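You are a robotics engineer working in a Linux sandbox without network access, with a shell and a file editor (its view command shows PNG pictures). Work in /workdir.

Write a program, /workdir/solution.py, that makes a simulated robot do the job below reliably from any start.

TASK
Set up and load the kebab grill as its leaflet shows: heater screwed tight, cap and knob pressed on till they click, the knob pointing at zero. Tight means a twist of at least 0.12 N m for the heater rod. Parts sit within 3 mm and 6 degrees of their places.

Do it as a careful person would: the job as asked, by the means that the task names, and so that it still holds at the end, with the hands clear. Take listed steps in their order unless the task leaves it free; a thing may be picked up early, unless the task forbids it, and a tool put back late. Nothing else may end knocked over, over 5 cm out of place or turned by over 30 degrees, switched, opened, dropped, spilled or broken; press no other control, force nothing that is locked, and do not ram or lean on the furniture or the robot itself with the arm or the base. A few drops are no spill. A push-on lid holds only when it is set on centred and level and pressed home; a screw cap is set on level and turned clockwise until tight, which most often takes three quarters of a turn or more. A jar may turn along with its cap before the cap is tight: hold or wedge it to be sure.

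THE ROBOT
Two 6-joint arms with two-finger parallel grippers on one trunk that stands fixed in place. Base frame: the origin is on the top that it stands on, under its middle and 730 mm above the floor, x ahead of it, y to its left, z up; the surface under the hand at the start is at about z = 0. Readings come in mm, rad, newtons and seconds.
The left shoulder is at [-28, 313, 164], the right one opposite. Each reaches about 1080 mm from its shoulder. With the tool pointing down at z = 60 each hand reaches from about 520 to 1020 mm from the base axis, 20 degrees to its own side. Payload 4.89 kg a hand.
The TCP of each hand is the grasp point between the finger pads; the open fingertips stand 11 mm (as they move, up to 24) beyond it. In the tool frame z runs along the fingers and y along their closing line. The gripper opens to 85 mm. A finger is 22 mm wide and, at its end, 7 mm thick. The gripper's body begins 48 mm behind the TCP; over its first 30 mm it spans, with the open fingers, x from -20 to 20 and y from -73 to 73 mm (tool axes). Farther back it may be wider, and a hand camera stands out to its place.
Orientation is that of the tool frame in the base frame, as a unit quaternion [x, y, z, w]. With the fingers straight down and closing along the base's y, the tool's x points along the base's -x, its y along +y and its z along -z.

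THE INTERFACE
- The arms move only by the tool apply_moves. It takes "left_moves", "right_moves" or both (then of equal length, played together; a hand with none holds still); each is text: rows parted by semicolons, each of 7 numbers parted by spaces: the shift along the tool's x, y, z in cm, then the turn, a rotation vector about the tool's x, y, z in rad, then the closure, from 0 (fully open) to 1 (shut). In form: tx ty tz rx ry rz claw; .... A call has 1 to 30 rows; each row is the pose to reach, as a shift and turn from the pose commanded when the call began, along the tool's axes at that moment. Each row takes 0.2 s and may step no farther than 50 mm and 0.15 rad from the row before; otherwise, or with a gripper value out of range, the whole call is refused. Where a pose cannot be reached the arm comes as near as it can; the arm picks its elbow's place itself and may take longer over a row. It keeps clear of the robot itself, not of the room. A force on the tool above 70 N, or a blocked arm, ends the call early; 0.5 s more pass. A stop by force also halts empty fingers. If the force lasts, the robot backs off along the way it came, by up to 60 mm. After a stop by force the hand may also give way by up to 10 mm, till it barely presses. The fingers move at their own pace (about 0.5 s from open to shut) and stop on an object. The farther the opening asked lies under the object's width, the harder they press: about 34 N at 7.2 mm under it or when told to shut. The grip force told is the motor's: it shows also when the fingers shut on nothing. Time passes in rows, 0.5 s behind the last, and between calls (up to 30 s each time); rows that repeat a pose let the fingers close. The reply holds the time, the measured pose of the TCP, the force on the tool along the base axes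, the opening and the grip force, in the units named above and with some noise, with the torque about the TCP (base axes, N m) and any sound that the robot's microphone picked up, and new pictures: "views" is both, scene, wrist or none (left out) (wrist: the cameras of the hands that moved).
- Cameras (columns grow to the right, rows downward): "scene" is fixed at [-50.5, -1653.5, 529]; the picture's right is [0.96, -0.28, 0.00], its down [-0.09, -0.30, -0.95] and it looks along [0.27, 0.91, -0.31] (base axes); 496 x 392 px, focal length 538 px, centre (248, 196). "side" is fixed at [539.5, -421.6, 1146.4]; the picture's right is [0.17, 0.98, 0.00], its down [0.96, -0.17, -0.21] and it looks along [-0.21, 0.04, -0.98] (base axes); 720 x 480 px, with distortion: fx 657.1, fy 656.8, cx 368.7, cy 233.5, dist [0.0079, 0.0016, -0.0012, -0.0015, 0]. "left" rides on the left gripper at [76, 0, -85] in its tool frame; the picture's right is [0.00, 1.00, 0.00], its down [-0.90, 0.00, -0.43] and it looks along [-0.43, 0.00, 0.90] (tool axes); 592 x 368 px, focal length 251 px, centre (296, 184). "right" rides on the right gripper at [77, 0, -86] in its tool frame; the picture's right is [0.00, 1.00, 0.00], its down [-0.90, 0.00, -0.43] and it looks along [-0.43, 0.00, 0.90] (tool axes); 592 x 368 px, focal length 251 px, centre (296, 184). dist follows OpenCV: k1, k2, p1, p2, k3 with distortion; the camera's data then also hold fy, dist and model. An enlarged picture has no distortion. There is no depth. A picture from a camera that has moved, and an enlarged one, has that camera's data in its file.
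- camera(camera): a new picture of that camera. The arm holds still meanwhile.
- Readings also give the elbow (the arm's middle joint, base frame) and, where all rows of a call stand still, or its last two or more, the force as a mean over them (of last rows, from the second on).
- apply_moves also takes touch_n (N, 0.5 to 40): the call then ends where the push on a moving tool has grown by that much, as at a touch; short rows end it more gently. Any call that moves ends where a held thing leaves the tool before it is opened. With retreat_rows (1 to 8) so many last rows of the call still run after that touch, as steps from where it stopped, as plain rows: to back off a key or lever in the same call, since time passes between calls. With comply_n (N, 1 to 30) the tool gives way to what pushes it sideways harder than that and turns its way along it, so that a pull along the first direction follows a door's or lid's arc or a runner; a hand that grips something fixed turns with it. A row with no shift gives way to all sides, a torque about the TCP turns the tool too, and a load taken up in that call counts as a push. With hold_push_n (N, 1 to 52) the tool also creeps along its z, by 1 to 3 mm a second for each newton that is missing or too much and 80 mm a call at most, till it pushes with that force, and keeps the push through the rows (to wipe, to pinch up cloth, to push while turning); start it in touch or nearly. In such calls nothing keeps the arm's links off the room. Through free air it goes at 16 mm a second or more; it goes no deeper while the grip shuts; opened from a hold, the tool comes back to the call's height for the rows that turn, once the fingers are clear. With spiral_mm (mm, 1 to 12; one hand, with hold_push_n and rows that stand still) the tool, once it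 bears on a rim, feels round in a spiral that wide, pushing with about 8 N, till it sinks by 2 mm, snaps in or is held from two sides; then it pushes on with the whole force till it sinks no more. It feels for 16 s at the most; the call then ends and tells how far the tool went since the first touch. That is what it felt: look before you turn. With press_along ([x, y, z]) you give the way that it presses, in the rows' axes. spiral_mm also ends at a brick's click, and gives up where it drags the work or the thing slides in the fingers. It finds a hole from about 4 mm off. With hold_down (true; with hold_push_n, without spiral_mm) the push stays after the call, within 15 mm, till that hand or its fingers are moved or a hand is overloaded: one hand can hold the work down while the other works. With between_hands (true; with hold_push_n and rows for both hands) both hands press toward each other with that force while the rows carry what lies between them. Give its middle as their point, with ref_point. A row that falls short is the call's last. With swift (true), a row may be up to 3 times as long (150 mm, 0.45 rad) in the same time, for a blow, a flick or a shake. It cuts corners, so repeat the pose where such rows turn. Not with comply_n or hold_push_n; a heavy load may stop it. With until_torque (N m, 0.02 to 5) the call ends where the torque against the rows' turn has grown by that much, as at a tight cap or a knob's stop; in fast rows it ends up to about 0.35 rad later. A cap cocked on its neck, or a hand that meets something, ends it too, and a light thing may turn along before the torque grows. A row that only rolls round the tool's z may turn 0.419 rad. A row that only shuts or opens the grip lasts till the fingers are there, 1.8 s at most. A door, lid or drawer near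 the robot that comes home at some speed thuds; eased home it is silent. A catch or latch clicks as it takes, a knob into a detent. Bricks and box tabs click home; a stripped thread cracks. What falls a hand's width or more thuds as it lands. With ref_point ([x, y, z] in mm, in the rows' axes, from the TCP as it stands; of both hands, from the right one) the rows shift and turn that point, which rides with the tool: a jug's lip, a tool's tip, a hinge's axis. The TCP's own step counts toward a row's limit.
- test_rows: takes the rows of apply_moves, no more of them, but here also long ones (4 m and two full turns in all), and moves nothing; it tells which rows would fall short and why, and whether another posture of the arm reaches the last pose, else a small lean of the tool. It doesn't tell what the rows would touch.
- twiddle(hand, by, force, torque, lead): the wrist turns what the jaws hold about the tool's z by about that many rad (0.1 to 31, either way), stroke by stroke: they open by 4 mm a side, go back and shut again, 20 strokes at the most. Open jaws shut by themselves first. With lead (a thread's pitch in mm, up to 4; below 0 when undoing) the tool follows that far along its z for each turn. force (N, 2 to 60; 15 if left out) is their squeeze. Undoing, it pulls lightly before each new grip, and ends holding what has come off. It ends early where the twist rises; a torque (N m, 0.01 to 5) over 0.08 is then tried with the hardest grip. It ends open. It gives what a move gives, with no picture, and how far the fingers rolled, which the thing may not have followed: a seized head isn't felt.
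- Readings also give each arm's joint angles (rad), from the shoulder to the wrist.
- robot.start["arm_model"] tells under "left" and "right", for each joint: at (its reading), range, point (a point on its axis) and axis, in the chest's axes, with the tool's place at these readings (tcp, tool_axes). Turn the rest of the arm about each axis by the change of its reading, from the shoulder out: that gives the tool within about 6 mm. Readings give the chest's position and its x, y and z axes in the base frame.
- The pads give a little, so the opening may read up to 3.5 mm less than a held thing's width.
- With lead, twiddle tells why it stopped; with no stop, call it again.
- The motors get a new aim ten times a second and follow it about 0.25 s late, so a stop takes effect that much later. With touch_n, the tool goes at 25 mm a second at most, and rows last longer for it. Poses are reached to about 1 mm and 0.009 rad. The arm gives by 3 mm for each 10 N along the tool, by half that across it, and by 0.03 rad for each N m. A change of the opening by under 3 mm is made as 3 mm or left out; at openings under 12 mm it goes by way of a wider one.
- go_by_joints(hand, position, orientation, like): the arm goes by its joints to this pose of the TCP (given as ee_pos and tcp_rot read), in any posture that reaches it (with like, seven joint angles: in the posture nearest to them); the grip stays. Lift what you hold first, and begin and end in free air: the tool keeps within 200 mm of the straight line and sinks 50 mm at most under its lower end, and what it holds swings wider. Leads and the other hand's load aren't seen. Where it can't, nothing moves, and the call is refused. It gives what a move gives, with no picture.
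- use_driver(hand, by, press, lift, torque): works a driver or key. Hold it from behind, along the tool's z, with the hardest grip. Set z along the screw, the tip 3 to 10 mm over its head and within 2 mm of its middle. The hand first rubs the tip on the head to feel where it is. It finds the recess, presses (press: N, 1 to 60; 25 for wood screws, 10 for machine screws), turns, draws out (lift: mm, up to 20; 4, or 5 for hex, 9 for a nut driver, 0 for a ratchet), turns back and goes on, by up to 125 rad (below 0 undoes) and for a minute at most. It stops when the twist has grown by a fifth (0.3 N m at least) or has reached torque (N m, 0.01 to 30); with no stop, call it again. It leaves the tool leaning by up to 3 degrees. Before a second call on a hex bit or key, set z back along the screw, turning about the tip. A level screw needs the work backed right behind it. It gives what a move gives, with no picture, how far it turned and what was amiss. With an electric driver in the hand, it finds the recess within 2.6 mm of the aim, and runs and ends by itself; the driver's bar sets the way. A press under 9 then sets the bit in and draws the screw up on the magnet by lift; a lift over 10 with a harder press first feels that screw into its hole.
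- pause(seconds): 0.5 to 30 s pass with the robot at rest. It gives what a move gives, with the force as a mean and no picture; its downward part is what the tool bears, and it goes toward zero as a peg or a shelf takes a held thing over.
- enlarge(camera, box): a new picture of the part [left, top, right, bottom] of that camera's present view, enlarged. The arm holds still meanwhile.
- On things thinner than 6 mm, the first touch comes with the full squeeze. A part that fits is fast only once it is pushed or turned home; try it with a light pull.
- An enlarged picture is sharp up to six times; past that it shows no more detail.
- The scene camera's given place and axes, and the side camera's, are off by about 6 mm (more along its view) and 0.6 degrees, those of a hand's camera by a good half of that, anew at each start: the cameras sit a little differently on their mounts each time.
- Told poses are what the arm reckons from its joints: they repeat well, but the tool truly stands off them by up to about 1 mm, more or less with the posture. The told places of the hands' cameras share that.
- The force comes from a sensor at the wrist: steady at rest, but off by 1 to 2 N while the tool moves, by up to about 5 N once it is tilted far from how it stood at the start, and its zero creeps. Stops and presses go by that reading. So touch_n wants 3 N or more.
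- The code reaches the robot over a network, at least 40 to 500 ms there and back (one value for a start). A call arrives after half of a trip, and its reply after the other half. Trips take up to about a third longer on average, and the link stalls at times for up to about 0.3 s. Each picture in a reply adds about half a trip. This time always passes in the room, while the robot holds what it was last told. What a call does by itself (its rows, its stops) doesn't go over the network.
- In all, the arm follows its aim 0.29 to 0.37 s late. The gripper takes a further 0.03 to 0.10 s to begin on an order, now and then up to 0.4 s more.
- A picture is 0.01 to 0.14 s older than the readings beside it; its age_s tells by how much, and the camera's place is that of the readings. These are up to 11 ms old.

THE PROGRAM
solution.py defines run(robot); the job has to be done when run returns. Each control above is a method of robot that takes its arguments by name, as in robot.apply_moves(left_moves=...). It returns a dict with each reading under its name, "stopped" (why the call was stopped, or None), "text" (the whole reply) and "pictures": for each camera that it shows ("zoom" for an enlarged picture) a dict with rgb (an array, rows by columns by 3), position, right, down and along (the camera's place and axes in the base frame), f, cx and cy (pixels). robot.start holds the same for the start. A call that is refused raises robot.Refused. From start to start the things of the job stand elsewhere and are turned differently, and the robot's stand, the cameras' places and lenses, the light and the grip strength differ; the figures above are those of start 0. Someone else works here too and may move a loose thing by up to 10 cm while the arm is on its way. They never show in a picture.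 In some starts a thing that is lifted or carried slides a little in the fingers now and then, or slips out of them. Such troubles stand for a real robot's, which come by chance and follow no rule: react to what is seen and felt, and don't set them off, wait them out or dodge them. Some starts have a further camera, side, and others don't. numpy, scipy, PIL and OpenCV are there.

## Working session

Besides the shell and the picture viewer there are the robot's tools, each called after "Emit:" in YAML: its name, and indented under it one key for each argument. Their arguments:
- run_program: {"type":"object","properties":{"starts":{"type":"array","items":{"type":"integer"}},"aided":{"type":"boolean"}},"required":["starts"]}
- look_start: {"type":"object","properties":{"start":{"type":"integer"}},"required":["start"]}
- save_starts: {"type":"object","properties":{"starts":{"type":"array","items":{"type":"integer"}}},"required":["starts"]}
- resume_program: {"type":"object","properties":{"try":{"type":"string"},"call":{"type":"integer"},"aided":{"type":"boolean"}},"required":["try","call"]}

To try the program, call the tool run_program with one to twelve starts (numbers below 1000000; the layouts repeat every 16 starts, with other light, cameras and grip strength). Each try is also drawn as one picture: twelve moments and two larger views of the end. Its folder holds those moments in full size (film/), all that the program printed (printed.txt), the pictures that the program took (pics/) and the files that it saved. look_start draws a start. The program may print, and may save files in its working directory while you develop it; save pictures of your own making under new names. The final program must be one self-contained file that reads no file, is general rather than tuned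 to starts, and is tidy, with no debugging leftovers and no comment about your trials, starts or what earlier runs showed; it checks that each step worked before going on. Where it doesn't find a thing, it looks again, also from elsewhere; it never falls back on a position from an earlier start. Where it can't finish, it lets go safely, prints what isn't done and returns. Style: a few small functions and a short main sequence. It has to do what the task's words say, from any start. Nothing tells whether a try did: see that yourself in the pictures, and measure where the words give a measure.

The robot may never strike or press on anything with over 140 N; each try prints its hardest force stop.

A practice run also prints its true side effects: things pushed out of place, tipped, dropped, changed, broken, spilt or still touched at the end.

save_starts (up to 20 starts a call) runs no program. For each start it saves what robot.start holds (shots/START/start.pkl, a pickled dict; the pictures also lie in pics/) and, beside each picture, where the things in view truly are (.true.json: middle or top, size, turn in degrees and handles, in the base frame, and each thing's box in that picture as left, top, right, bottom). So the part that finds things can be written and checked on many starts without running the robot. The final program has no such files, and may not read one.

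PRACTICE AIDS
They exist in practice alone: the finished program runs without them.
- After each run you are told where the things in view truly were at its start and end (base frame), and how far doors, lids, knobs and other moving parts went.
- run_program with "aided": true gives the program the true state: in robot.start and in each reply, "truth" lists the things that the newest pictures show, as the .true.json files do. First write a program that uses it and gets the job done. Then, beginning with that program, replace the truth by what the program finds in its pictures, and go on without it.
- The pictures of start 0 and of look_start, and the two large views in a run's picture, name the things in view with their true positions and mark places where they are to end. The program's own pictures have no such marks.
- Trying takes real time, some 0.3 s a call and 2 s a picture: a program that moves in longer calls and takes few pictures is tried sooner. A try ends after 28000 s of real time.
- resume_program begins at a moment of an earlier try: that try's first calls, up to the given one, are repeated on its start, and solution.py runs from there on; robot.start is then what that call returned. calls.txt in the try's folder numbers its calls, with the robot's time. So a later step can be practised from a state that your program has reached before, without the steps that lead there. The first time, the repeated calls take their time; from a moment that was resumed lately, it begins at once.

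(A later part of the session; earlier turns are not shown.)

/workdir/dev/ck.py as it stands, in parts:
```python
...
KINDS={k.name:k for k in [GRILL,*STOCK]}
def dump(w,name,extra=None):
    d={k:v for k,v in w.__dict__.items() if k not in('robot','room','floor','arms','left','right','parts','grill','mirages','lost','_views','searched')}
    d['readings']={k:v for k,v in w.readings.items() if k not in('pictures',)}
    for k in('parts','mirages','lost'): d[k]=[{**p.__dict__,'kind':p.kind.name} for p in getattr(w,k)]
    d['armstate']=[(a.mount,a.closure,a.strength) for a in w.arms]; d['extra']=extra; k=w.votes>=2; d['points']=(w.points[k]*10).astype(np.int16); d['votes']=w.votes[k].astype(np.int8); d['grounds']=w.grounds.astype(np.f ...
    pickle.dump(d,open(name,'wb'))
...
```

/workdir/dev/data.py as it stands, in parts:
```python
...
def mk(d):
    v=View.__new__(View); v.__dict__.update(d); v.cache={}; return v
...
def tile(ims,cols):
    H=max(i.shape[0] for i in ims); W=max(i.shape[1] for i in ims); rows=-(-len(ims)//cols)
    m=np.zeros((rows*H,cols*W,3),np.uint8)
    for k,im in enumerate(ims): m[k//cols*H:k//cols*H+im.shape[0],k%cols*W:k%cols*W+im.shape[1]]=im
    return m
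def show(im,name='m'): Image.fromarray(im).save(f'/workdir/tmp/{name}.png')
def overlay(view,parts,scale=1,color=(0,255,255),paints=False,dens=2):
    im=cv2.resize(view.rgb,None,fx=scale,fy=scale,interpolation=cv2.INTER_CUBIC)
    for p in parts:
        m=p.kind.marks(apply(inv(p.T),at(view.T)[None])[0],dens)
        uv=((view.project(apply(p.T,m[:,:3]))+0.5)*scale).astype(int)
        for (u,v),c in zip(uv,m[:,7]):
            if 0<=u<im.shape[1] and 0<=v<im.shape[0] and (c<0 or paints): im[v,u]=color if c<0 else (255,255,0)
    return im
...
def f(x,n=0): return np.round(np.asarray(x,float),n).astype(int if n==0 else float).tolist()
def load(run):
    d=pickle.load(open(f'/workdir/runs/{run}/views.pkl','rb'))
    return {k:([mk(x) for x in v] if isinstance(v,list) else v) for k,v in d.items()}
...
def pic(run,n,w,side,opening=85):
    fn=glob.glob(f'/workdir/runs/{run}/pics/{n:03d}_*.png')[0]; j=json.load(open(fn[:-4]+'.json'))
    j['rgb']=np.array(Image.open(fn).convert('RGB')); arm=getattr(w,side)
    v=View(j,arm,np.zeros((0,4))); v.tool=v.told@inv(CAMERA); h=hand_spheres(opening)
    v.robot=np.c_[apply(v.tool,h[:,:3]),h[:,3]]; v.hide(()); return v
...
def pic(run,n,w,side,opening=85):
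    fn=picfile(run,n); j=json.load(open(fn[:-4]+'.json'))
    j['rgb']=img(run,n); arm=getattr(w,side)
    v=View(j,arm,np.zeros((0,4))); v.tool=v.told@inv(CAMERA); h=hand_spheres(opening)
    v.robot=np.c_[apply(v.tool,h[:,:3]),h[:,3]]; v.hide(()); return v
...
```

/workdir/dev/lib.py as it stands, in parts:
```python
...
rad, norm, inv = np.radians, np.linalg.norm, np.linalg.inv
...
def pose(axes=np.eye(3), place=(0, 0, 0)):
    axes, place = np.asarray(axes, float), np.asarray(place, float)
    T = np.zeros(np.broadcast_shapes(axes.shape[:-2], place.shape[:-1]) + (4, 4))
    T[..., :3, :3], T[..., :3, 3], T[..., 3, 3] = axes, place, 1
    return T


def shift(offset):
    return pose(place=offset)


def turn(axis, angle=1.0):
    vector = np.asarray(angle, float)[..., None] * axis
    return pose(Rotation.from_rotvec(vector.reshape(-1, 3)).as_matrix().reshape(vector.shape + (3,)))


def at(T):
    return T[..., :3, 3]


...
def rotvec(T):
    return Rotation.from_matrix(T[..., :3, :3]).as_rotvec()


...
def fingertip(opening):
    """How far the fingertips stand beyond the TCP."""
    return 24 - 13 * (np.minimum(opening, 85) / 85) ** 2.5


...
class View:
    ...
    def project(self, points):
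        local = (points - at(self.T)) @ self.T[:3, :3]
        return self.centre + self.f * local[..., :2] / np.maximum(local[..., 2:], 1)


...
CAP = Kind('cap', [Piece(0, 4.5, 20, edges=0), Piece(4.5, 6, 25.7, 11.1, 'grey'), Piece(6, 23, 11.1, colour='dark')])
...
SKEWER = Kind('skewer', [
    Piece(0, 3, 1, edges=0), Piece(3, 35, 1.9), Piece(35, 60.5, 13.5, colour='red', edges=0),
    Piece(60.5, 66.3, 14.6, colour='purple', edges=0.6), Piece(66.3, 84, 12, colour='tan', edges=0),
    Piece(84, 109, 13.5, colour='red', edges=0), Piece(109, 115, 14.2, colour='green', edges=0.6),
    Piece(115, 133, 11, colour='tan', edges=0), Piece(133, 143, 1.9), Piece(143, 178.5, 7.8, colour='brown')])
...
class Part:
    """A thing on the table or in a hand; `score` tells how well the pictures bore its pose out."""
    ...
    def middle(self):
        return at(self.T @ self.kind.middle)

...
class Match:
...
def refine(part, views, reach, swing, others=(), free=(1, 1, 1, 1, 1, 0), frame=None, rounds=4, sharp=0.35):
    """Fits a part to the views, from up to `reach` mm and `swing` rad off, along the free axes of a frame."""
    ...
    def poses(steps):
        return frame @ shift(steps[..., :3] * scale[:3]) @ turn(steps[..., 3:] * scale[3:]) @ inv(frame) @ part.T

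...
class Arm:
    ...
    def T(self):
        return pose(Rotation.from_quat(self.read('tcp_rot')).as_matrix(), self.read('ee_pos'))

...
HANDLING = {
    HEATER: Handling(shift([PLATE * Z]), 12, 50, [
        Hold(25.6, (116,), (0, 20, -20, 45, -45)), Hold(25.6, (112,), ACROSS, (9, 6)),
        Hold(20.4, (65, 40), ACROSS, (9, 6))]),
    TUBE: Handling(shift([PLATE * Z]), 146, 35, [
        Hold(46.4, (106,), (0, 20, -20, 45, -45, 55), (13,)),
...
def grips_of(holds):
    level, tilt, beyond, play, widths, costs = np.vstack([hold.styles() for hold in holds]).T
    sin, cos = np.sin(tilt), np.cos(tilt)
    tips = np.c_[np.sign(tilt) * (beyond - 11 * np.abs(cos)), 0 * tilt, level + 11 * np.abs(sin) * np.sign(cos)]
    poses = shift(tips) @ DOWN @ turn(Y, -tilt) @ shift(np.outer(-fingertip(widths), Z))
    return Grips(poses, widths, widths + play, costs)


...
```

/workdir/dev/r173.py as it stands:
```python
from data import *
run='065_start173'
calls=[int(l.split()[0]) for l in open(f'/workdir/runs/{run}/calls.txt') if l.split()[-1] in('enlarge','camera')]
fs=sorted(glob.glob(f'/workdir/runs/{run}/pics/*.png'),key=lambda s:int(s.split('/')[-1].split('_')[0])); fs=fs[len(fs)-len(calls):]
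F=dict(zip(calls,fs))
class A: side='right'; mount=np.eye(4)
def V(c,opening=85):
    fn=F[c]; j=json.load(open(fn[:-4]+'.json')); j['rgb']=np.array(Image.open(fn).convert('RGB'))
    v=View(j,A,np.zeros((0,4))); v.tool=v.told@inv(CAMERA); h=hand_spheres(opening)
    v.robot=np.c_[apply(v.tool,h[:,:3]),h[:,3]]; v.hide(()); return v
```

View /workdir/tmp/m.png

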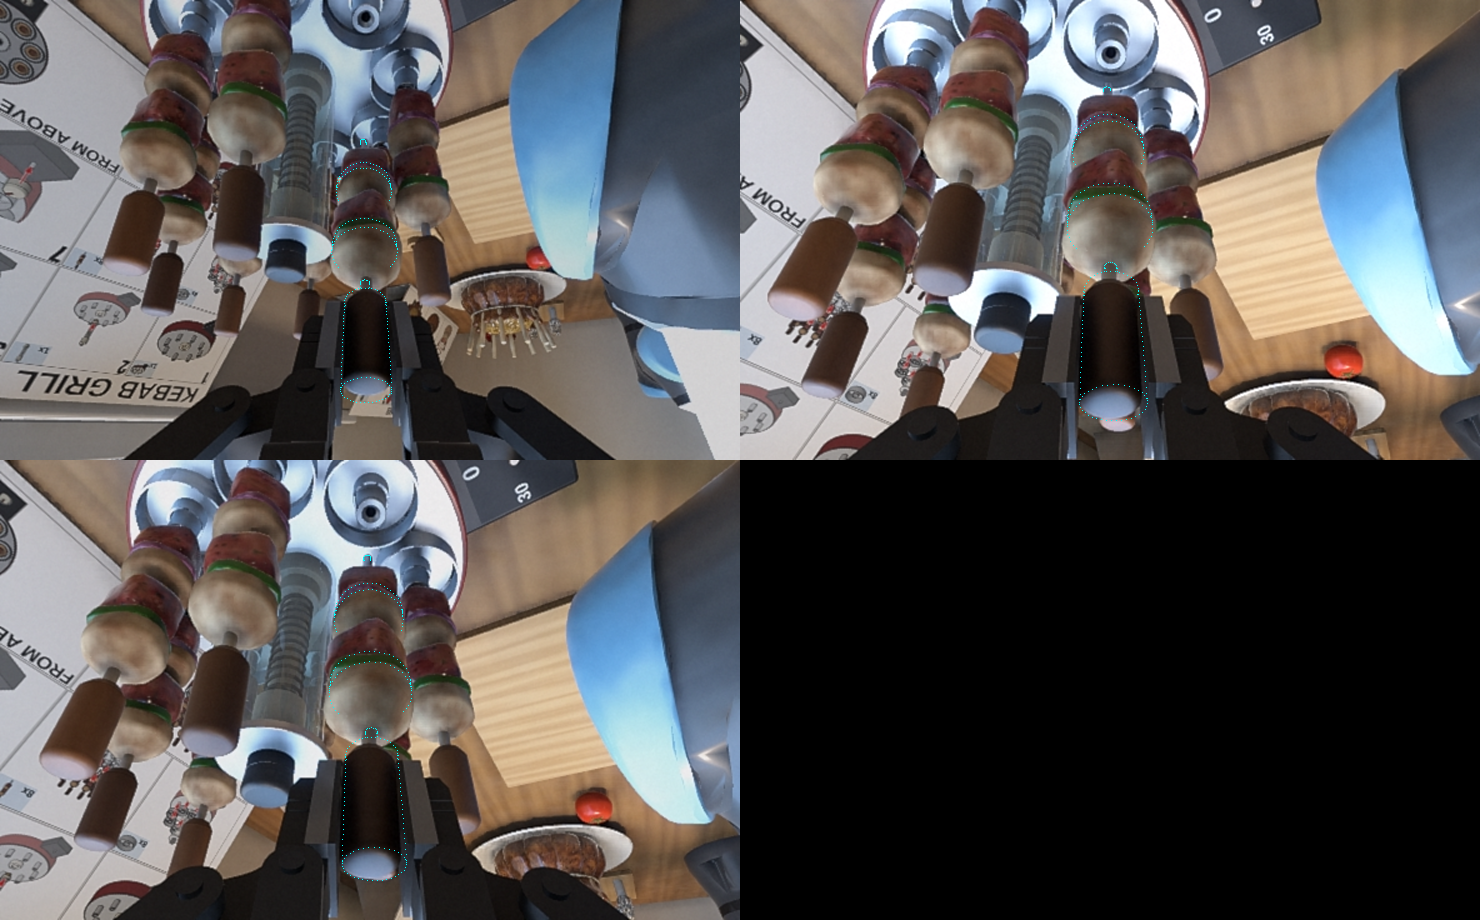

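```bash
cd /workdir/dev; df -h /workdir | tail -1; nproc; ls; for r in ../runs/0[4-6]*; do echo -n "$(basename $r):$(ls $r/pics 2>/dev/null| wc -l):$(ls $r/ck_* 2>/dev/null | wc -l) "; done; echo; grep -n -A42 "^leg" ../runs/061_start157/log.txt | tail -120 | cut -c1-200 | head -70
```

```text
/dev/vda        252G   25G   57G  30% /
2
__pycache__
_a.py
_b.py
_e.py
_k.py
bench_route.py
body.py
build.sh
c.sh
cases.py
ck.py
data.py
drops.py
ed.py
ex.py
final.py
fits.py
go.sh
grips.py
hands.py
keep.py
kin.py
knobs.py
lg.sh
lib.py
log.py
m_collect.py
m_exp.py
m_stock.py
m_survey.py
m_test.py
m_try.py
m_x.py
m_y.py
m_z.py
mont.py
r173.py
replay.py
s.sh
sheet.py
st.py
t.sh
why.py
040_start23:84:2 040_start26:76:2 041_start19:80:2 041_start24:80:2 042_start19:72:2 042_start24:78:2 043_start23:426:10 043_start24:388:28 043_start28:438:9 043_start29:374:25 043_start30:390:26 043_start31:156:9 044_start32:380:25 044_start37:420:30 044_start39:366:24 044_start40:440:33 044_start44:446:28 044_start47:362:24 045_start34:348:24 045_start35:508:34 045_start41:416:28 045_start42:410:32 045_start53:394:24 045_start56:338:23 046_start33:348:24 046_start36:396:28 046_start38:202:12 046_start43:444:27 046_start53:320:21 046_start58:374:26 047_start102:382:25 047_start104:386:24 047_start107:380:23 047_start109:434:30 047_start110:362:23 047_start111:338:23 048_start112:438:32 048_start114:390:26 048_start115:458:30 048_start117:334:22 048_start119:352:25 048_start124:818:29 049_start128:380:25 049_start129:44:0 049_start133:350:23 049_start136:402:28 049_start140:412:26 049_start141:364:25 050_start129:64:1 051_start130:342:22 051_start131:356:23 051_start134:358:23 051_start144:372:25 051_start145:306:21 051_start152:368:24 052_start132:372:26 052_start135:358:23 052_start137:358:23 052_start138:546:34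 052_start139:344:22 052_start142:418:26 053_start143:326:0 053_start147:368:0 053_start154:456:0 053_start156:388:0 053_start160:358:0 053_start168:856:0 054_start154:444:29 054_start168:358:23 055_start146:350:23 055_start148:418:25 055_start149:348:23 055_start150:408:26 055_start170:404:27 055_start184:368:23 056_start146:2:0 057_start146:32:0 058_start146:36:0 059_start146:26:0 060_start146:30:0 061_start146:344:22 061_start151:380:24 061_start153:348:22 061_start155:334:22 061_start157:320:21 061_start184:376:23 062_start158:346:24 062_start159:360:23 062_start161:306:21 062_start162:360:24 062_start186:352:23 062_start200:382:24 063_start163:392:25 063_start164:362:23 063_start165:370:24 063_start166:2240:36 063_start172:416:24 063_start176:362:24 064_start166:184:12 065_start167:398:0 065_start169:400:0 065_start171:368:0 065_start173:588:0 065_start182:398:0 065_start192:422:0 
1150-#885 pause  {'seconds': 0.5} | 
1151-#886 enlarge right {'box': [96, 30, 437, 242]} | 
1152-  rest 0.38 0.38 0.26 [0.94, 0.33, -0.01]
--
1154:leg inf left [0.64, 0.0, -0.77] 30.0
1155-relay 7.98 right [-0.97, -0.26, -0.0] [504.62, -523.6, 14.6] [-0.5, -0.87, 0.0]
1156-#887 apply_moves right  rows=1 last=[0.00 0.00 0.00 0.00 0.00 0.00 0.65] t=1963.5 p=[207.2, -823.5, 161.4] q=[-1.68, -0.18, 2.28, 2.2, 1.34, 2.0] F=[0.2, -0.7, 1.7] M=[0.13, 0.06, 0.05] o=29.7 g=
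1157-#888 apply_moves right  rows=18 last=[3.53 -2.19 3.56 0.28 -0.01 -1.96 0.65] t=1967.8 p=[255.3, -825.9, 136.4] q=[-1.49, 0.01, 2.11, 2.04, 1.46, 0.17] F=[1.1, -0.3, 1.2] M=[0.04, 0.16, 0.05] o=29
1158-#889 apply_moves right  rows=18 last=[0.83 4.96 3.74 -0.01 0.29 -1.98 0.65] t=1972.3 p=[309.5, -819.5, 104.4] q=[-1.29, 0.21, 1.94, 1.89, 1.59, -1.62] F=[1.3, 0.7, 0.8] M=[-0.1, 0.15, 0.07] o=29.
1159-#890 pause  {'seconds': 0.5} | 
1160-#891 enlarge right {'box': [69, 0, 462, 244]} | 
1161-check skewer 0.32 [-0.22, 0.73, 0.0]
1162-#892 apply_moves right {'touch_n': 6} rows=11 last=[-0.00 -1.34 5.29 0.00 -0.00 -0.00 0.65] t=1976.5 p=[308.5, -818.9, 49.7] q=[-1.3, 0.3, 2.0, 2.04, 1.58, -1.63] F=[1.9, 0.2, 1.1] M=[-0.04, 0.24
1163-#893 apply_moves right {'touch_n': 4} rows=11 last=[-0.03 -0.02 2.05 -0.00 0.00 -0.00 0.65] t=1979.4 p=[307.8, -814.2, 29.7] q=[-1.29, 0.33, 2.03, 2.09, 1.59, -1.62] F=[1.5, 0.1, 1.2] M=[-0.03, 0
1164-#894 apply_moves right  rows=1 last=[0.00 0.00 0.00 0.00 0.00 0.00 0.75] t=1980.5 p=[307.8, -814.3, 29.9] q=[-1.29, 0.33, 2.03, 2.09, 1.59, -1.62] F=[1.7, -0.4, 2.2] M=[0.02, 0.22, 0.07] o=20.6 g
1165-#895 apply_moves right  rows=1 last=[0.00 0.00 0.00 0.00 0.00 0.00 0.79] t=1982.0 p=[307.6, -814.4, 30.9] q=[-1.29, 0.33, 2.03, 2.09, 1.59, -1.62] F=[1.9, 0.5, 2.1] M=[-0.03, 0.23, 0.07] o=17.8 g
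1166-#896 apply_moves right  rows=1 last=[0.00 0.00 0.00 0.00 0.00 0.00 0.86] t=1983.0 p=[307.6, -814.1, 31.3] q=[-1.29, 0.33, 2.03, 2.09, 1.59, -1.62] F=[1.2, 1.0, 3.6] M=[0.09, 0.14, 0.06] o=15.7 g=
1167-#897 apply_moves right {'touch_n': 10} rows=3 last=[0.00 0.32 -1.16 -0.00 0.00 -0.00 0.86] t=1984.3 p=[307.4, -814.7, 42.2] q=[-1.29, 0.3, 2.02, 2.06, 1.59, -1.62] F=[1.6, 0.1, -0.1] M=[-0.01, 0.
1168-#898 apply_moves right  rows=5 last=[-0.04 1.72 -6.17 -0.00 0.00 0.00 0.86] t=1986.0 p=[307.1, -813.9, 106.4] q=[-1.29, 0.2, 1.95, 1.88, 1.59, -1.62] F=[1.8, 0.0, -0.1] M=[0.01, 0.2, 0.05] o=15.7
1169-#899 apply_moves right  rows=23 last=[-16.98 9.67 2.77 0.24 -0.00 2.44 0.86] t=1991.3 p=[435.4, -663.2, 104.1] q=[-0.83, 0.17, 2.0, 1.91, 1.65, 1.27] F=[1.5, -0.4, 0.3] M=[0.0, 0.19, 0.02] o=15.7
1170-#900 apply_moves right {'touch_n': 5} rows=12 last=[-0.05 0.92 5.58 -0.00 -0.00 0.00 0.86] t=1994.4 p=[430.0, -660.6, 48.1] q=[-0.84, 0.25, 2.08, 2.08, 1.65, 1.27] F=[1.4, -0.5, 0.7] M=[0.04, 0.1
1171-#901 apply_moves right {'touch_n': 3} rows=13 last=[0.00 0.52 1.85 0.00 0.00 -0.00 0.86] t=1997.8 p=[429.8, -661.0, 31.2] q=[-0.84, 0.28, 2.1, 2.13, 1.65, 1.26] F=[2.0, -0.2, 1.5] M=[-0.01, 0.22,
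1172-#902 apply_moves right  rows=1 last=[0.00 0.00 0.00 0.00 0.00 0.00 0.65] t=1998.9 p=[429.8, -661.0, 31.2] q=[-0.84, 0.28, 2.1, 2.13, 1.65, 1.26] F=[1.7, -0.2, 1.2] M=[0.02, 0.19, 0.05] o=29.7 g=0
1173-#903 apply_moves right  rows=7 last=[0.02 -1.43 -7.38 -0.00 -0.00 0.00 0.65] t=2000.9 p=[434.4, -663.1, 105.6] q=[-0.84, 0.16, 2.0, 1.91, 1.65, 1.27] F=[1.5, -0.2, 0.9] M=[0.04, 0.17, 0.0] o=29.7
1174-#904 apply_moves right  rows=8 last=[-2.09 -2.32 -5.23 -0.19 0.17 -0.55 0.65] t=2003.4 p=[416.1, -677.1, 163.0] q=[-1.01, 0.02, 2.0, 1.81, 1.44, 0.54] F=[1.8, 0.1, 0.8] M=[0.0, 0.25, 0.06] o=29.7
1175-#905 apply_moves right  rows=1 last=[0.00 0.00 0.00 0.00 0.00 0.00 0.00] t=2004.7 p=[416.2, -677.0, 162.9] q=[-1.01, 0.02, 2.0, 1.81, 1.44, 0.54] F=[1.8, 0.2, 0.8] M=[-0.02, 0.26, 0.06] o=85.0 g=
1176-#906 pause  {'seconds': 0.5} | 
1177-#907 enlarge right {'box': [158, 29, 498, 240]} | 
1178-#908 apply_moves right  rows=4 last=[-0.03 6.00 0.06 -0.00 0.00 0.00 0.00] t=2007.3 p=[476.9, -676.9, 161.6] q=[-0.91, 0.13, 1.89, 1.82, 1.42, 0.65] F=[1.0, 0.2, 1.1] M=[-0.05, 0.14, 0.05] o=85.0
1179-#909 pause  {'seconds': 0.5} | 
1180-#910 enlarge right {'box': [94, 30, 435, 241]} | 
1181-  rest 0.38 0.39 -0.91 [-0.51, -0.86, 0.02]
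1182-inspect skewer [505.14, -524.68, 14.6] [-0.51, -0.86, 0.0] 0.43 moved 0.97
1183:leg 4.47 right [-0.56, 0.0, -0.83] 30.0
1184-#911 apply_moves right  rows=1 last=[0.00 0.00 0.00 0.00 0.00 0.00 0.65] t=2011.7 p=[476.6, -677.1, 161.7] q=[-0.91, 0.13, 1.89, 1.82, 1.42, 0.65] F=[1.0, 0.3, 1.1] M=[-0.07, 0.14, 0.05] o=30.1 g
1185-#912 apply_moves right  rows=10 last=[-1.06 -5.82 6.09 -0.31 0.71 0.44 0.65] t=2014.4 p=[418.4, -671.7, 100.0] q=[-1.3, 0.28, 2.03, 1.51, 0.93, 0.52] F=[3.7, 1.8, 1.3] M=[-0.22, 0.4, 0.27] o=30.1
1186-#913 pause  {'seconds': 0.5} | 
1187-#914 enlarge right {'box': [115, 93, 477, 318]} | 
1188-check skewer 0.35 [-0.06, 0.17, 0.0]
1189-#915 apply_moves right {'touch_n': 6} rows=12 last=[-4.57 -0.03 3.07 0.01 0.00 0.00 0.65] t=2018.8 p=[418.1, -671.8, 45.1] q=[-1.3, 0.39, 2.07, 1.66, 0.93, 0.53] F=[3.7, 1.4, 1.7] M=[-0.25, 0.42,
1190-#916 apply_moves right {'touch_n': 4} rows=11 last=[-1.65 0.04 1.14 -0.00 0.00 -0.00 0.65] t=2021.7 p=[418.2, -672.1, 25.4] q=[-1.3, 0.44, 2.08, 1.71, 0.93, 0.52] F=[3.6, 1.6, 1.9] M=[-0.29, 0.42
1191-#917 apply_moves right  rows=1 last=[0.00 0.00 0.00 0.00 0.00 0.00 0.75] t=2022.7 p=[418.2, -672.1, 25.3] q=[-1.3, 0.44, 2.08, 1.71, 0.93, 0.52] F=[3.5, 1.6, 1.8] M=[-0.27, 0.41, 0.27] o=21.3 g=0
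1192-#918 apply_moves right  rows=1 last=[0.00 0.00 0.00 0.00 0.00 0.00 0.79] t=2024.3 p=[418.2, -672.1, 25.3] q=[-1.3, 0.44, 2.08, 1.71, 0.93, 0.52] F=[3.6, 1.7, 1.7] M=[-0.27, 0.41, 0.28] o=17.8 g=0
1193-#919 apply_moves right  rows=1 last=[0.00 0.00 0.00 0.00 0.00 0.00 0.86] t=2025.4 p=[418.2, -672.1, 25.3] q=[-1.3, 0.44, 2.08, 1.71, 0.93, 0.52] F=[3.7, 2.1, 1.9] M=[-0.29, 0.41, 0.27] o=16.1 g=2
1194-#920 apply_moves right {'touch_n': 10} rows=3 last=[1.00 -0.00 -0.66 0.00 -0.00 -0.00 0.86] t=2026.7 p=[418.4, -671.5, 37.1] q=[-1.3, 0.41, 2.07, 1.68, 0.93, 0.52] F=[3.5, 2.0, 0.5] M=[-0.3, 0.41
1195-#921 apply_moves right  rows=5 last=[5.23 -0.01 -3.56 -0.00 0.00 0.00 0.86] t=2028.4 p=[418.4, -671.8, 100.2] q=[-1.3, 0.29, 2.02, 1.5, 0.93, 0.52] F=[3.8, 1.7, 0.6] M=[-0.28, 0.43, 0.27] o=16.1 
1196-#922 apply_moves right  rows=7 last=[-0.84 -3.72 -12.82 0.15 -0.38 0.07 0.86] t=2031.0 p=[330.2, -750.1, 164.7] q=[-1.36, 0.16, 1.85, 1.44, 1.31, 0.65] F=[2.9, 1.3, 0.5] M=[-0.24, 0.41, 0.2] o=16
1197-#923 apply_moves right  rows=21 last=[35.57 -17.24 -10.19 -0.33 -1.58 -0.14 0.86] t=2035.8 p=[324.2, -483.1, 474.2] q=[0.0, -0.41, 1.76, 1.04, 2.52, 2.09] F=[-1.2, -5.2, 1.5] M=[0.63, -0.23, 0.01
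1198-#924 apply_moves right  rows=6 last=[5.82 -2.14 -4.59 0.24 0.38 0.08 0.86] t=2037.8 p=[326.5, -410.3, 448.6] q=[-0.02, -0.33, 1.6, 0.95, 2.09, 2.16] F=[-1.2, -3.4, 1.2] M=[0.52, -0.29, -0.04] o=1
1199-#925 apply_moves right  rows=7 last=[7.33 0.05 10.70 -0.01 0.01 -0.00 0.86] t=2039.9 p=[326.4, -410.2, 318.1] q=[-0.02, -0.38, 1.97, 1.29, 2.08, 2.15] F=[-0.3, -3.1, 1.3] M=[0.49, -0.15, -0.07] o
1200-#926 apply_moves right  rows=4 last=[2.74 0.01 4.09 0.00 -0.00 0.00 0.86] t=2041.3 p=[326.7, -410.7, 269.0] q=[-0.02, -0.36, 2.09, 1.41, 2.08, 2.16] F=[-0.3, -3.3, 1.1] M=[0.5, -0.16, -0.08] o=16
1201-#927 pause  {'seconds': 0.5} | 
1202-#928 enlarge right {'box': [63, 0, 558, 308]} | 
1203-  hand 0.25 [0.72, -0.27, -0.01] [-0.29, -0.46, 0.04] * 0.26 [0.33, -0.49, 0.67] [-0.34, -0.07, 0.38] 
1204-line_up skewer grill 0.34 [0.3, -1.07, 0.0]
1205-  twist False
1206-#929 apply_moves right {'touch_n': 8} rows=3 last=[0.75 0.05 1.24 0.00 0.01 -0.00 0.86] t=2044.8 p=[327.0, -410.8, 254.7] q=[-0.03, -0.36, 2.12, 1.45, 2.07, 2.15] F=[-0.8, -3.4, 1.7] M=[0.55, -0.
1207-#930 apply_moves right {'touch_n': 3} rows=23 last=[2.41 0.05 3.80 -0.00 0.01 -0.00 0.86] t=2049.3 p=[327.0, -411.8, 220.5] q=[-0.04, -0.34, 2.2, 1.56, 2.07, 2.14] F=[-0.6, -3.3, 2.7] M=[0.52, -0
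1208-gap -1.21
1209-depth [0.15, -0.22, -1.21]
1210-#931 apply_moves right  rows=1 last=[0.00 0.00 0.00 0.00 0.00 0.00 0.65] t=2050.4 p=[327.0, -411.8, 220.4] q=[-0.04, -0.34, 2.2, 1.56, 2.07, 2.14] F=[-0.6, -3.3, 2.1] M=[0.53, -0.19, -0.06] o=30.
1211-#932 apply_moves right  rows=7 last=[-3.27 -0.03 -5.03 0.00 -0.00 0.00 0.65] t=2052.5 p=[326.2, -411.6, 280.9] q=[-0.04, -0.38, 2.06, 1.39, 2.07, 2.14] F=[-0.4, -3.3, 1.6] M=[0.48, -0.16, -0.1] o
1212-#933 pause  {'seconds': 0.5} | 
1213-#934 enlarge right {'box': [125, 0, 468, 213]} | 
1214-confirm skewer 0.31 [-0.51, 0.04, 0.0] [-0.56, 0.3, -0.0]
1215-== skewer 0 934 2165
1216-#935 apply_moves right  rows=21 last=[17.50 6.07 -11.19 -0.35 0.49 -2.11 0.65] t=2059.4 p=[483.0, -262.8, 278.9] q=[0.05, 0.01, 1.69, 1.45, 1.56, 0.04] F=[0.8, -1.3, 1.2] M=[0.18, 0.04, -0.03] o=
1217-#936 apply_moves right  rows=6 last=[-2.82 0.01 10.63 -0.00 -0.00 0.01 0.65] t=2061.3 p=[484.3, -262.4, 168.8] q=[0.05, 0.09, 1.9, 1.74, 1.56, 0.05] F=[0.8, -0.8, 1.6] M=[0.12, 0.04, -0.01] o=30.
1218-#937 apply_moves right  rows=1 last=[0.00 0.00 0.00 0.00 0.00 0.00 0.00] t=2062.6 p=[484.2, -262.3, 168.8] q=[0.05, 0.08, 1.91, 1.74, 1.56, 0.05] F=[1.0, -1.2, 1.8] M=[0.18, 0.07, -0.03] o=85.0 g
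1219-#938 pause  {'seconds': 0.5} | 
```

```bash
cd /workdir/dev; cat > _a.py <<'EOF'
import re,glob,pickle,numpy as np
out=[]
for lg in sorted(glob.glob('/workdir/runs/0[4-6]*/log.txt')):
    run=lg.split('/')[-2]
    if run<'047': continue
    cur=None; last=None
    for l in open(lg):
        if (m:=re.match(r'#(\d+) enlarge (\w+)',l)): last=(int(m[1]),m[2])
        if (m:=re.match(r'#(\d+) apply_moves (\w+) .* p=(\[[^]]*\]) q=(\[[^]]*\])',l)): mv=(int(m[1]),eval(m[3]),eval(m[4]))
        if l.startswith('leg'): cur=dict(run=run,leg=l.split(),pics=[]); 
        if l.startswith('  hand'): hand=l.strip()
        if l.startswith('line_up skewer'): cur['pics'].append((*last,hand))
        if l.startswith('depth') and cur and cur['pics']: cur['end']=mv; cur['depth']=l
        if l.startswith('confirm skewer') and cur and 'end' in cur: cur['confirm']=l.strip(); out.append(cur); cur=None
pickle.dump(out,open('/workdir/tmp/seatings.pkl','wb')); print(len(out))
big=0
for s in out:
    tot=0; txt=[]
    for n,side,h in s['pics']:
        m=re.match(r'hand (\S+) (\[.*?\]) (\[.*?\]) (\*?) ?(\S+) (\[.*?\]) (\[.*?\]) ?(\*?)',h)
        k=1 if m[4] else 5
        sl,ro=eval(m[k+1]),eval(m[k+2]); tot+=ro[1]; txt.append(f"{'F' if m[4] else 'S'}{m[1]}/{m[5]} x{sl[0]:.0f} z{sl[2]:.0f} r{ro[1]:.0f}"+(f"(alt x{eval(m[6])[0]:.0f} z{eval(m[6])[2]:.0f} r{eval(m[7])[1]:.0f})" if m[4] and abs(eval(m[7])[1]-ro[1])>3 else ''))
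    s['pivot']=tot
    if abs(tot)>3 or 'alt' in ''.join(txt): big+=1; print(s['run'],s['pics'][0][0],' | '.join(txt))
print(big); pickle.dump(out,open('/workdir/tmp/seatings.pkl','wb'))
EOF
python3 _a.py
```

```text
440
047_start102 924 F0.23/0.25 x1 z-0 r-2 | F0.22/0.23 x1 z0 r-2 | F0.22/0.25 x-0 z0 r1
047_start104 608 F0.22/0.26 x-0 z0 r-2 | F0.24/0.26 x1 z0 r-1 | F0.25/0.25 x-0 z0 r-0
047_start104 652 S0.14/0.28 x-3 z1 r-8 | F0.28/0.28 x-0 z-0 r0
047_start107 943 F0.2/0.21 x-0 z0 r-2 | F0.18/0.18 x-0 z-0 r-1
047_start109 607 S0.15/0.24 x2 z-1 r-7 | F0.24/0.24 x1 z-0 r-0
047_start109 884 F0.15/0.23 x0 z-0 r-2(alt x5 z-4 r-12) | S0.11/0.23 x3 z-2 r-9 | F0.23/0.23 x0 z-0 r-0
048_start114 596 F0.26/0.28 x-0 z0 r-1 | F0.22/0.25 x1 z0 r-1(alt x-2 z4 r2) | F0.22/0.25 x-1 z0 r1
048_start114 663 S0.17/0.23 x1 z-0 r-6 | F0.22/0.22 x0 z0 r0
048_start115 978 F0.25/0.28 x0 z-0 r-3 | F0.26/0.27 x-0 z-0 r-1
048_start117 553 S0.16/0.22 x0 z2 r-5 | F0.21/0.21 x-0 z0 r0
048_start117 679 S0.11/0.22 x2 z-2 r-9 | F0.21/0.21 x0 z-0 r-0
048_start117 718 S0.07/0.19 x-4 z3 r-11 | F0.21/0.22 x-1 z0 r1 | F0.22/0.23 x-0 z-0 r0
048_start117 861 F0.23/0.24 x1 z0 r-3 | F0.21/0.22 x-0 z0 r0
048_start119 610 F0.19/0.22 x0 z-0 r0(alt x-4 z3 r4)
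048_start124 675 F0.16/0.21 x0 z0 r-2 | F0.2/0.21 x0 z0 r-2 | F0.19/0.19 x1 z0 r-0
048_start124 825 F0.19/0.21 x-1 z-0 r-2 | F0.19/0.2 x2 z0 r-1
049_start141 685 S0.09/0.23 x-3 z5 r-10 | F0.23/0.23 x-0 z0 r-0
051_start134 631 F0.2/0.24 x-0 z0 r-2 | F0.26/0.26 x1 z0 r-2 | F0.26/0.26 x0 z-0 r-1
051_start152 951 S0.17/0.24 x1 z0 r-7 | F0.19/0.2 x0 z0 r0
052_start135 784 F0.21/0.25 x-3 z-0 r-2 | F0.27/0.27 x2 z0 r-2 | F0.25/0.25 x-1 z-0 r-0
052_start138 1123 F0.25/0.25 x-0 z0 r-3 | F0.2/0.2 x0 z0 r-1
052_start142 751 F0.2/0.24 x0 z0 r-0 | F0.2/0.24 x1 z0 r0(alt x-3 z4 r4)
054_start154 641 F0.26/0.27 x-2 z-0 r-4 | F0.25/0.25 x1 z0 r-1
055_start148 733 F0.19/0.2 x0 z0 r-0 | F0.19/0.22 x-0 z0 r-1(alt x-3 z3 r3) | F0.2/0.22 x0 z-0 r1 | F0.19/0.19 x0 z0 r-0
061_start157 777 S0.16/0.24 x2 z0 r-9 | F0.27/0.27 x0 z0 r-0
061_start184 590 F0.22/0.24 x-1 z-0 r-2(alt x2 z-2 r-5) | F0.25/0.27 x2 z0 r-2 | F0.23/0.24 x-1 z-0 r1
061_start184 980 F0.29/0.31 x3 z0 r-4 | F0.28/0.29 x0 z-0 r-0
062_start159 651 F0.24/0.25 x1 z0 r-0 | F0.21/0.23 x-0 z-0 r-0(alt x-2 z2 r3)
062_start161 503 F0.19/0.19 x2 z0 r-1 | F0.17/0.22 x-0 z0 r1(alt x-5 z5 r5)
062_start200 861 F0.24/0.25 x-0 z0 r-3 | F0.24/0.26 x-0 z-0 r-1
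063_start163 872 S0.11/0.22 x1 z-1 r-17 | F0.21/0.22 x0 z-0 r-3 | F0.23/0.24 x1 z-0 r1 | F0.2/0.23 x-0 z-0 r-2 | F0.21/0.24 x1 z-0 r-0
063_start163 924 S0.14/0.23 x-0 z-0 r-10 | F0.28/0.29 x-1 z-0 r1
063_start163 1060 F0.29/0.31 x1 z-0 r-4 | F0.24/0.26 x-0 z-0 r0
063_start165 787 F0.23/0.25 x1 z-0 r-3 | F0.24/0.26 x1 z-0 r-1 | F0.24/0.26 x1 z0 r-1
063_start166 1116 F0.25/0.28 x-1 z0 r-4 | F0.23/0.25 x0 z-0 r-1
35
```

```bash
cd /workdir/dev; cat > _a.py <<'EOF'
from data import *
S=pickle.load(open('/workdir/tmp/seatings.pkl','rb'))
r=np.random.default_rng(1); items=[]
for s in S:
    if not (abs(s['pivot'])>3 or any('alt' in p[2] for p in s['pics']) or r.random()<0.12): continue
    run=s['run']; n_end=s['end'][0]
    ns=sorted(int(x.split('_')[-1][:-4]) for x in glob.glob(f'/workdir/runs/{run}/ck_*.pkl'))
    try: d=pickle.load(open(f'/workdir/runs/{run}/ck_{min(k for k in ns if k>n_end)}.pkl','rb'))
    except Exception as e: print(run,e); continue
    side=s['pics'][0][1]
    class W: pass
    class A: pass
    A.side=side; A.mount=d['armstate'][side=='right'][0]; setattr(W,side,A)
    parts=[Part(KINDS[p['kind']],p['T'],placed=p['placed']) for p in d['parts']]
    vc=pic(run,n_end+1,W,side); tool=pose(vc.tool[:3,:3],s['end'][1])
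    own=min([p for p in parts if p.kind is SKEWER and p.placed],key=lambda p:norm(at(p.T)[:2]-at(tool)[:2]))
    gap=eval(s['depth'][6:])[2]
    tip=at(inv(tool)@shift(gap*Z)@own.T)
    tilt=np.degrees(np.arccos(-eval(''.join(s['leg'][3:6]))[2]))
    for k,(n,_,h) in enumerate(s['pics']):
        v=pic(run,n,W,side,15.7)
        items.append(dict(run=run,n=n,k=k,last=k==len(s['pics'])-1,view=v.__dict__,tip=tip,tilt=40 if tilt>37 else 34,others=[(p.kind.name,p.T) for p in parts[1:] if p is not own and p.placed],pivot=s['pivot']))
from r173 import V,A as A2
M,G=pickle.load(open('/workdir/tmp/173.pkl','rb')); A2.mount=M
seats=G@HANDLING[SKEWER].seats
placed=[('skewer',s) for k,s in enumerate(seats) if k!=4]+[('cap',G@HANDLING[CAP].seats[0])]
for k,c in enumerate((874,879,882)):
    v=V(c,15.7); 
    tip=at(inv(V(882).tool)@shift(at(seats[4])+(8.85,14.15,38.57)))
    items.append(dict(run='173',n=c,k=k,last=k==2,view=v.__dict__,tip=tip,tilt=40,others=placed,pivot=-23))
pickle.dump(items,open('/workdir/tmp/inhand.pkl','wb')); print(len(items))
g=grips_of(HANDLING[SKEWER].holds[:1])
print(at(inv(g.poses)))
for it in items[::6]: print(it['run'],it['n'],it['tilt'],it['tip'],round(it['pivot']))
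EOF
time python3 _a.py
```

```text
133
[[100.49   0.   138.  ]
 [100.49   0.   138.  ]
 [ 98.57   0.   139.6 ]
 [ 98.57   0.   139.6 ]
 [ 86.91   0.   147.5 ]
 [ 86.91   0.   147.5 ]
 [ 84.84   0.   148.9 ]
 [ 84.84   0.   148.9 ]]
047_start102 924 40 [ 93.77   0.73 143.7 ] -3
047_start104 652 40 [ 81.91   1.16 149.53] -7
047_start109 612 40 [ 84.73   2.24 150.37] -7
047_start111 818 40 [ 99.    -0.82 139.3 ] 0
048_start117 553 40 [ 91.3    0.63 146.56] -4
048_start117 723 40 [ 71.06  -0.03 157.08] -10
048_start124 684 40 [ 93.15   0.91 144.  ] -4
049_start136 621 40 [101.23  -1.24 138.59] 0
051_start134 636 40 [ 91.1    1.15 145.09] -5
052_start135 789 40 [ 90.2    0.15 143.19] -4
052_start139 639 40 [101.6    1.85 138.79] -1
055_start146 834 40 [100.36  -0.15 137.47] 0
055_start149 722 40 [ 99.77   2.08 138.38] 0
055_start170 923 34 [ 87.66  -0.24 147.09] -1
061_start146 909 34 [ 87.57  -0.56 146.56] 0
061_start153 881 40 [ 96.81   2.55 141.53] 0
061_start157 928 34 [ 85.25   0.7  149.41] 0
062_start159 552 40 [ 99.72   0.12 139.56] 0
062_start159 809 40 [100.31  -1.43 137.7 ] 0
063_start163 872 40 [ 53.56  -0.22 163.52] -20
063_start163 929 40 [ 75.65   2.02 153.83] -9
063_start166 1116 40 [ 88.46  -0.26 147.53] -4
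173 882 40 [ 48.52   0.25 165.73] -23
real	0m5.815s
user	0m3.990s
sys	0m0.498s
```

```bash
cd /workdir/dev; cat > ih.py <<'EOF'
from data import *
items=pickle.load(open('/workdir/tmp/inhand.pkl','rb'))
g=grips_of(HANDLING[SKEWER].holds[:1])
def setup(it):
    v=mk(it['view']); others=[Part(KINDS[k],T) for k,T in it['others']]
    nominal=v.tool@inv(g.poses[0 if it['tilt']==40 else 4]); pads=v.tool@shift((fingertip(16)-11)*Z)
    return v,others,nominal,pads
EOF
cat > _a.py <<'EOF'
from ih import *
from multiprocessing import Pool
def job(it):
    v,others,nominal,pads=setup(it); res=[]
    for pv in np.arange(-0.54,0.2,0.06):
        r=refine(Part(SKEWER,pads@turn(Y,pv)@inv(pads)@nominal),[v],4,0.04,others,(1,0.3,1,0.1,1,0.1),pads,5,0.2)
        s=inv(pads)@r.T@inv(nominal)@pads
        res.append((r.score,at(s),np.degrees(rotvec(s)),at(inv(v.tool)@r.T)-it['tip'],r.T))
    return res
with Pool(2) as p: R=p.map(job,items)
pickle.dump(R,open('/workdir/tmp/inhand_res.pkl','wb'))
EOF
time OMP_NUM_THREADS=1 python3 _a.py; cat > _b.py <<'EOF'
from ih import *
R=pickle.load(open('/workdir/tmp/inhand_res.pkl','rb'))
def lat(r,it):
    v=mk(it['view']); ax=(inv(v.tool)@r[4])[:3,2]; e=r[3]; return norm(e-ax*(e@ax))
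rows=[]
for it,res in zip(items,R):
    good=[r for r in res if lat(r,it)<5]; bad=[r for r in res if lat(r,it)>=6.5]
    gb=max(good,key=lambda r:r[0]) if good else None; bb=max(bad,key=lambda r:r[0])
    rows.append(((bb[0]/gb[0]) if gb else 9,it,gb,bb))
rows.sort(key=lambda r:-r[0])
for q,it,gb,bb in rows[:40]:
    print(it['run'],it['n'],it['k'],round(it['pivot']),'ratio %.2f'%q,gb and ('good %.2f'%gb[0],f(gb[1]),f(gb[2][1]),round(lat(gb,it),1)),'bad %.2f'%bb[0],f(bb[1]),f(bb[2][1]),round(lat(bb,it),1))
EOF
python3 _b.py
```

```text
062_start159 656 1 -1 ratio 1.13 ('good 0.20', [0, -1, 1], -1, np.float64(1.6)) bad 0.23 [-5, 0, 7] 5 9.6
048_start124 830 1 -4 ratio 1.07 ('good 0.20', [-3, 0, 5], 0, np.float64(2.9)) bad 0.22 [-4, 0, 6] 2 7.2
047_start102 929 1 -3 ratio 1.06 ('good 0.23', [-1, 1, 4], -1, np.float64(2.9)) bad 0.24 [-2, 1, 6] 2 7.9
055_start149 566 1 0 ratio 1.06 ('good 0.23', [-3, 0, 2], 1, np.float64(2.1)) bad 0.24 [-4, 0, 3] 3 7.5
055_start149 722 1 0 ratio 1.02 ('good 0.27', [-3, -1, 3], 2, np.float64(3.6)) bad 0.28 [-3, -1, 4] 4 8.4
047_start107 948 1 -3 ratio 1.02 ('good 0.20', [-1, -1, 3], -1, np.float64(3.3)) bad 0.21 [-3, 0, 4] 2 9.6
063_start163 872 0 -20 ratio 1.02 ('good 0.21', [6, 1, -6], -22, np.float64(1.6)) bad 0.21 [1, 0, -1] -17 8.8
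062_start159 714 1 -3 ratio 1.00 ('good 0.25', [-2, 0, 2], 0, np.float64(3.7)) bad 0.25 [-4, 0, 4] 2 8.5
048_start114 663 0 -6 ratio 0.99 ('good 0.23', [-4, 0, 8], 0, np.float64(5.0)) bad 0.23 [-5, 0, 10] 1 7.2
054_start154 801 1 -1 ratio 0.99 ('good 0.25', [2, 1, -2], -1, np.float64(2.2)) bad 0.24 [-4, 0, 6] 5 8.9
054_start154 645 1 -4 ratio 0.97 ('good 0.25', [1, 1, 1], -4, np.float64(0.5)) bad 0.24 [-3, 1, 3] 1 9.3
173 879 1 -23 ratio 0.97 ('good 0.20', [4, -1, 1], -23, np.float64(0.7)) bad 0.20 [-2, 0, 6] -14 16.2
048_start115 982 1 -4 ratio 0.96 ('good 0.26', [2, 0, -1], -4, np.float64(1.3)) bad 0.25 [-3, 0, 5] 2 8.1
173 874 0 -23 ratio 0.95 ('good 0.15', [5, -1, -3], -23, np.float64(1.7)) bad 0.14 [0, 0, 4] -17 10.1
047_start104 618 2 -4 ratio 0.95 ('good 0.25', [-1, 0, 3], -3, np.float64(1.3)) bad 0.23 [-6, 0, 9] 3 8.7
048_start124 679 1 -4 ratio 0.94 ('good 0.22', [0, 0, 2], -3, np.float64(0.8)) bad 0.20 [-4, 0, 5] 3 12.5
052_start138 1128 1 -4 ratio 0.94 ('good 0.19', [1, 0, 0], -4, np.float64(0.8)) bad 0.18 [-4, 0, 6] 2 8.8
048_start117 684 1 -9 ratio 0.93 ('good 0.20', [1, 0, -1], -9, np.float64(2.5)) bad 0.19 [-5, 0, 8] -3 7.8
063_start163 887 3 -20 ratio 0.92 ('good 0.19', [5, 0, -4], -21, np.float64(1.6)) bad 0.18 [2, 0, -2] -16 11.9
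061_start153 886 1 0 ratio 0.92 ('good 0.25', [-4, 0, 4], 0, np.float64(1.2)) bad 0.23 [-5, 0, 6] 4 10.0
055_start149 561 0 0 ratio 0.90 ('good 0.22', [-1, 1, 0], -1, np.float64(3.3)) bad 0.19 [-5, 0, 3] 4 9.0
047_start109 612 1 -7 ratio 0.90 ('good 0.24', [2, -1, 0], -8, np.float64(1.9)) bad 0.21 [-5, 0, 9] 0 9.7
063_start163 929 1 -9 ratio 0.89 ('good 0.29', [0, 0, 0], -10, np.float64(3.2)) bad 0.26 [-3, 0, 1] -6 10.4
063_start163 877 1 -20 ratio 0.88 ('good 0.21', [4, 0, -5], -21, np.float64(1.7)) bad 0.18 [0, 0, -1] -14 15.9
061_start155 724 1 0 ratio 0.88 ('good 0.21', [-5, 1, 6], 3, np.float64(3.0)) bad 0.18 [0, 1, -2] -3 6.6
063_start165 797 2 -5 ratio 0.86 ('good 0.25', [3, -1, -2], -6, np.float64(2.2)) bad 0.22 [-2, -1, 5] 0 10.0
051_start134 639 2 -5 ratio 0.86 ('good 0.25', [2, 0, 0], -4, np.float64(1.1)) bad 0.22 [-2, 0, 6] 1 9.7
052_start135 784 0 -4 ratio 0.86 ('good 0.25', [0, 0, -2], -4, np.float64(0.9)) bad 0.21 [-6, 0, 6] 6 18.0
063_start163 891 4 -20 ratio 0.86 ('good 0.23', [7, 1, -8], -22, np.float64(1.7)) bad 0.19 [1, 0, -2] -15 12.9
062_start158 661 0 0 ratio 0.85 ('good 0.17', [-2, 0, 3], 2, np.float64(4.7)) bad 0.14 [-2, 0, 2] 7 18.2
055_start149 569 2 0 ratio 0.84 ('good 0.22', [-2, 0, 1], 0, np.float64(1.2)) bad 0.18 [-5, 0, 3] 10 25.6
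047_start102 934 2 -3 ratio 0.84 ('good 0.25', [1, 1, 3], -3, np.float64(0.4)) bad 0.21 [-4, 1, 7] 6 17.5
047_start109 884 0 -11 ratio 0.83 ('good 0.21', [6, 0, -4], -12, np.float64(3.1)) bad 0.17 [-2, 0, 8] 0 17.4
052_start135 792 2 -4 ratio 0.82 ('good 0.25', [-4, 0, 4], -1, np.float64(2.7)) bad 0.20 [-6, 0, 6] 7 21.3
061_start157 777 0 -9 ratio 0.82 ('good 0.23', [-1, 0, 2], -9, np.float64(1.5)) bad 0.19 [-8, 0, 11] 5 26.9
051_start152 956 1 -6 ratio 0.82 ('good 0.22', [-4, 1, 7], -3, np.float64(4.7)) bad 0.18 [-6, 1, 8] 4 19.5
061_start184 985 1 -5 ratio 0.80 ('good 0.28', [2, 0, 1], -5, np.float64(1.6)) bad 0.22 [-1, 0, 4] 1 8.2
048_start117 718 0 -10 ratio 0.80 ('good 0.21', [-8, 0, 6], -8, np.float64(3.3)) bad 0.17 [-2, 0, 1] -15 9.5
048_start117 723 1 -10 ratio 0.79 ('good 0.23', [-6, 0, 5], -9, np.float64(1.4)) bad 0.18 [-2, 0, 1] -15 9.2
047_start109 889 1 -11 ratio 0.79 ('good 0.22', [5, 0, -2], -11, np.float64(1.9)) bad 0.17 [-5, 0, 10] 4 24.8
real	1m8.596s
user	2m14.339s
sys	0m0.706s
```

```bash
cd /workdir/dev; cat > _b.py <<'EOF'
from ih import *
ims=[]
for run,n in (('062_start159',656),('055_start149',566),('047_start111',818),('061_start146',909),('063_start163',891),('049_start136',621)):
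    it=next(i for i in items if i['run']==run and i['n']==n)
    v,others,nominal,pads=setup(it)
    r=refine(Part(SKEWER,pads@turn(Y,rad(it['pivot']))@inv(pads)@nominal),[v],1.5,0.02,others,(1,0.6,0.1,0.2,1,0.1),pads,3,0.2)
    im=overlay(v,[r],2.6,dens=1); u=int(v.project(r.middle[None])[0,0]*2.6); ims.append(im[:,u-125:u+125])
show(tile(ims,6))
EOF
python3 _b.py
```

```text
(no output)
```

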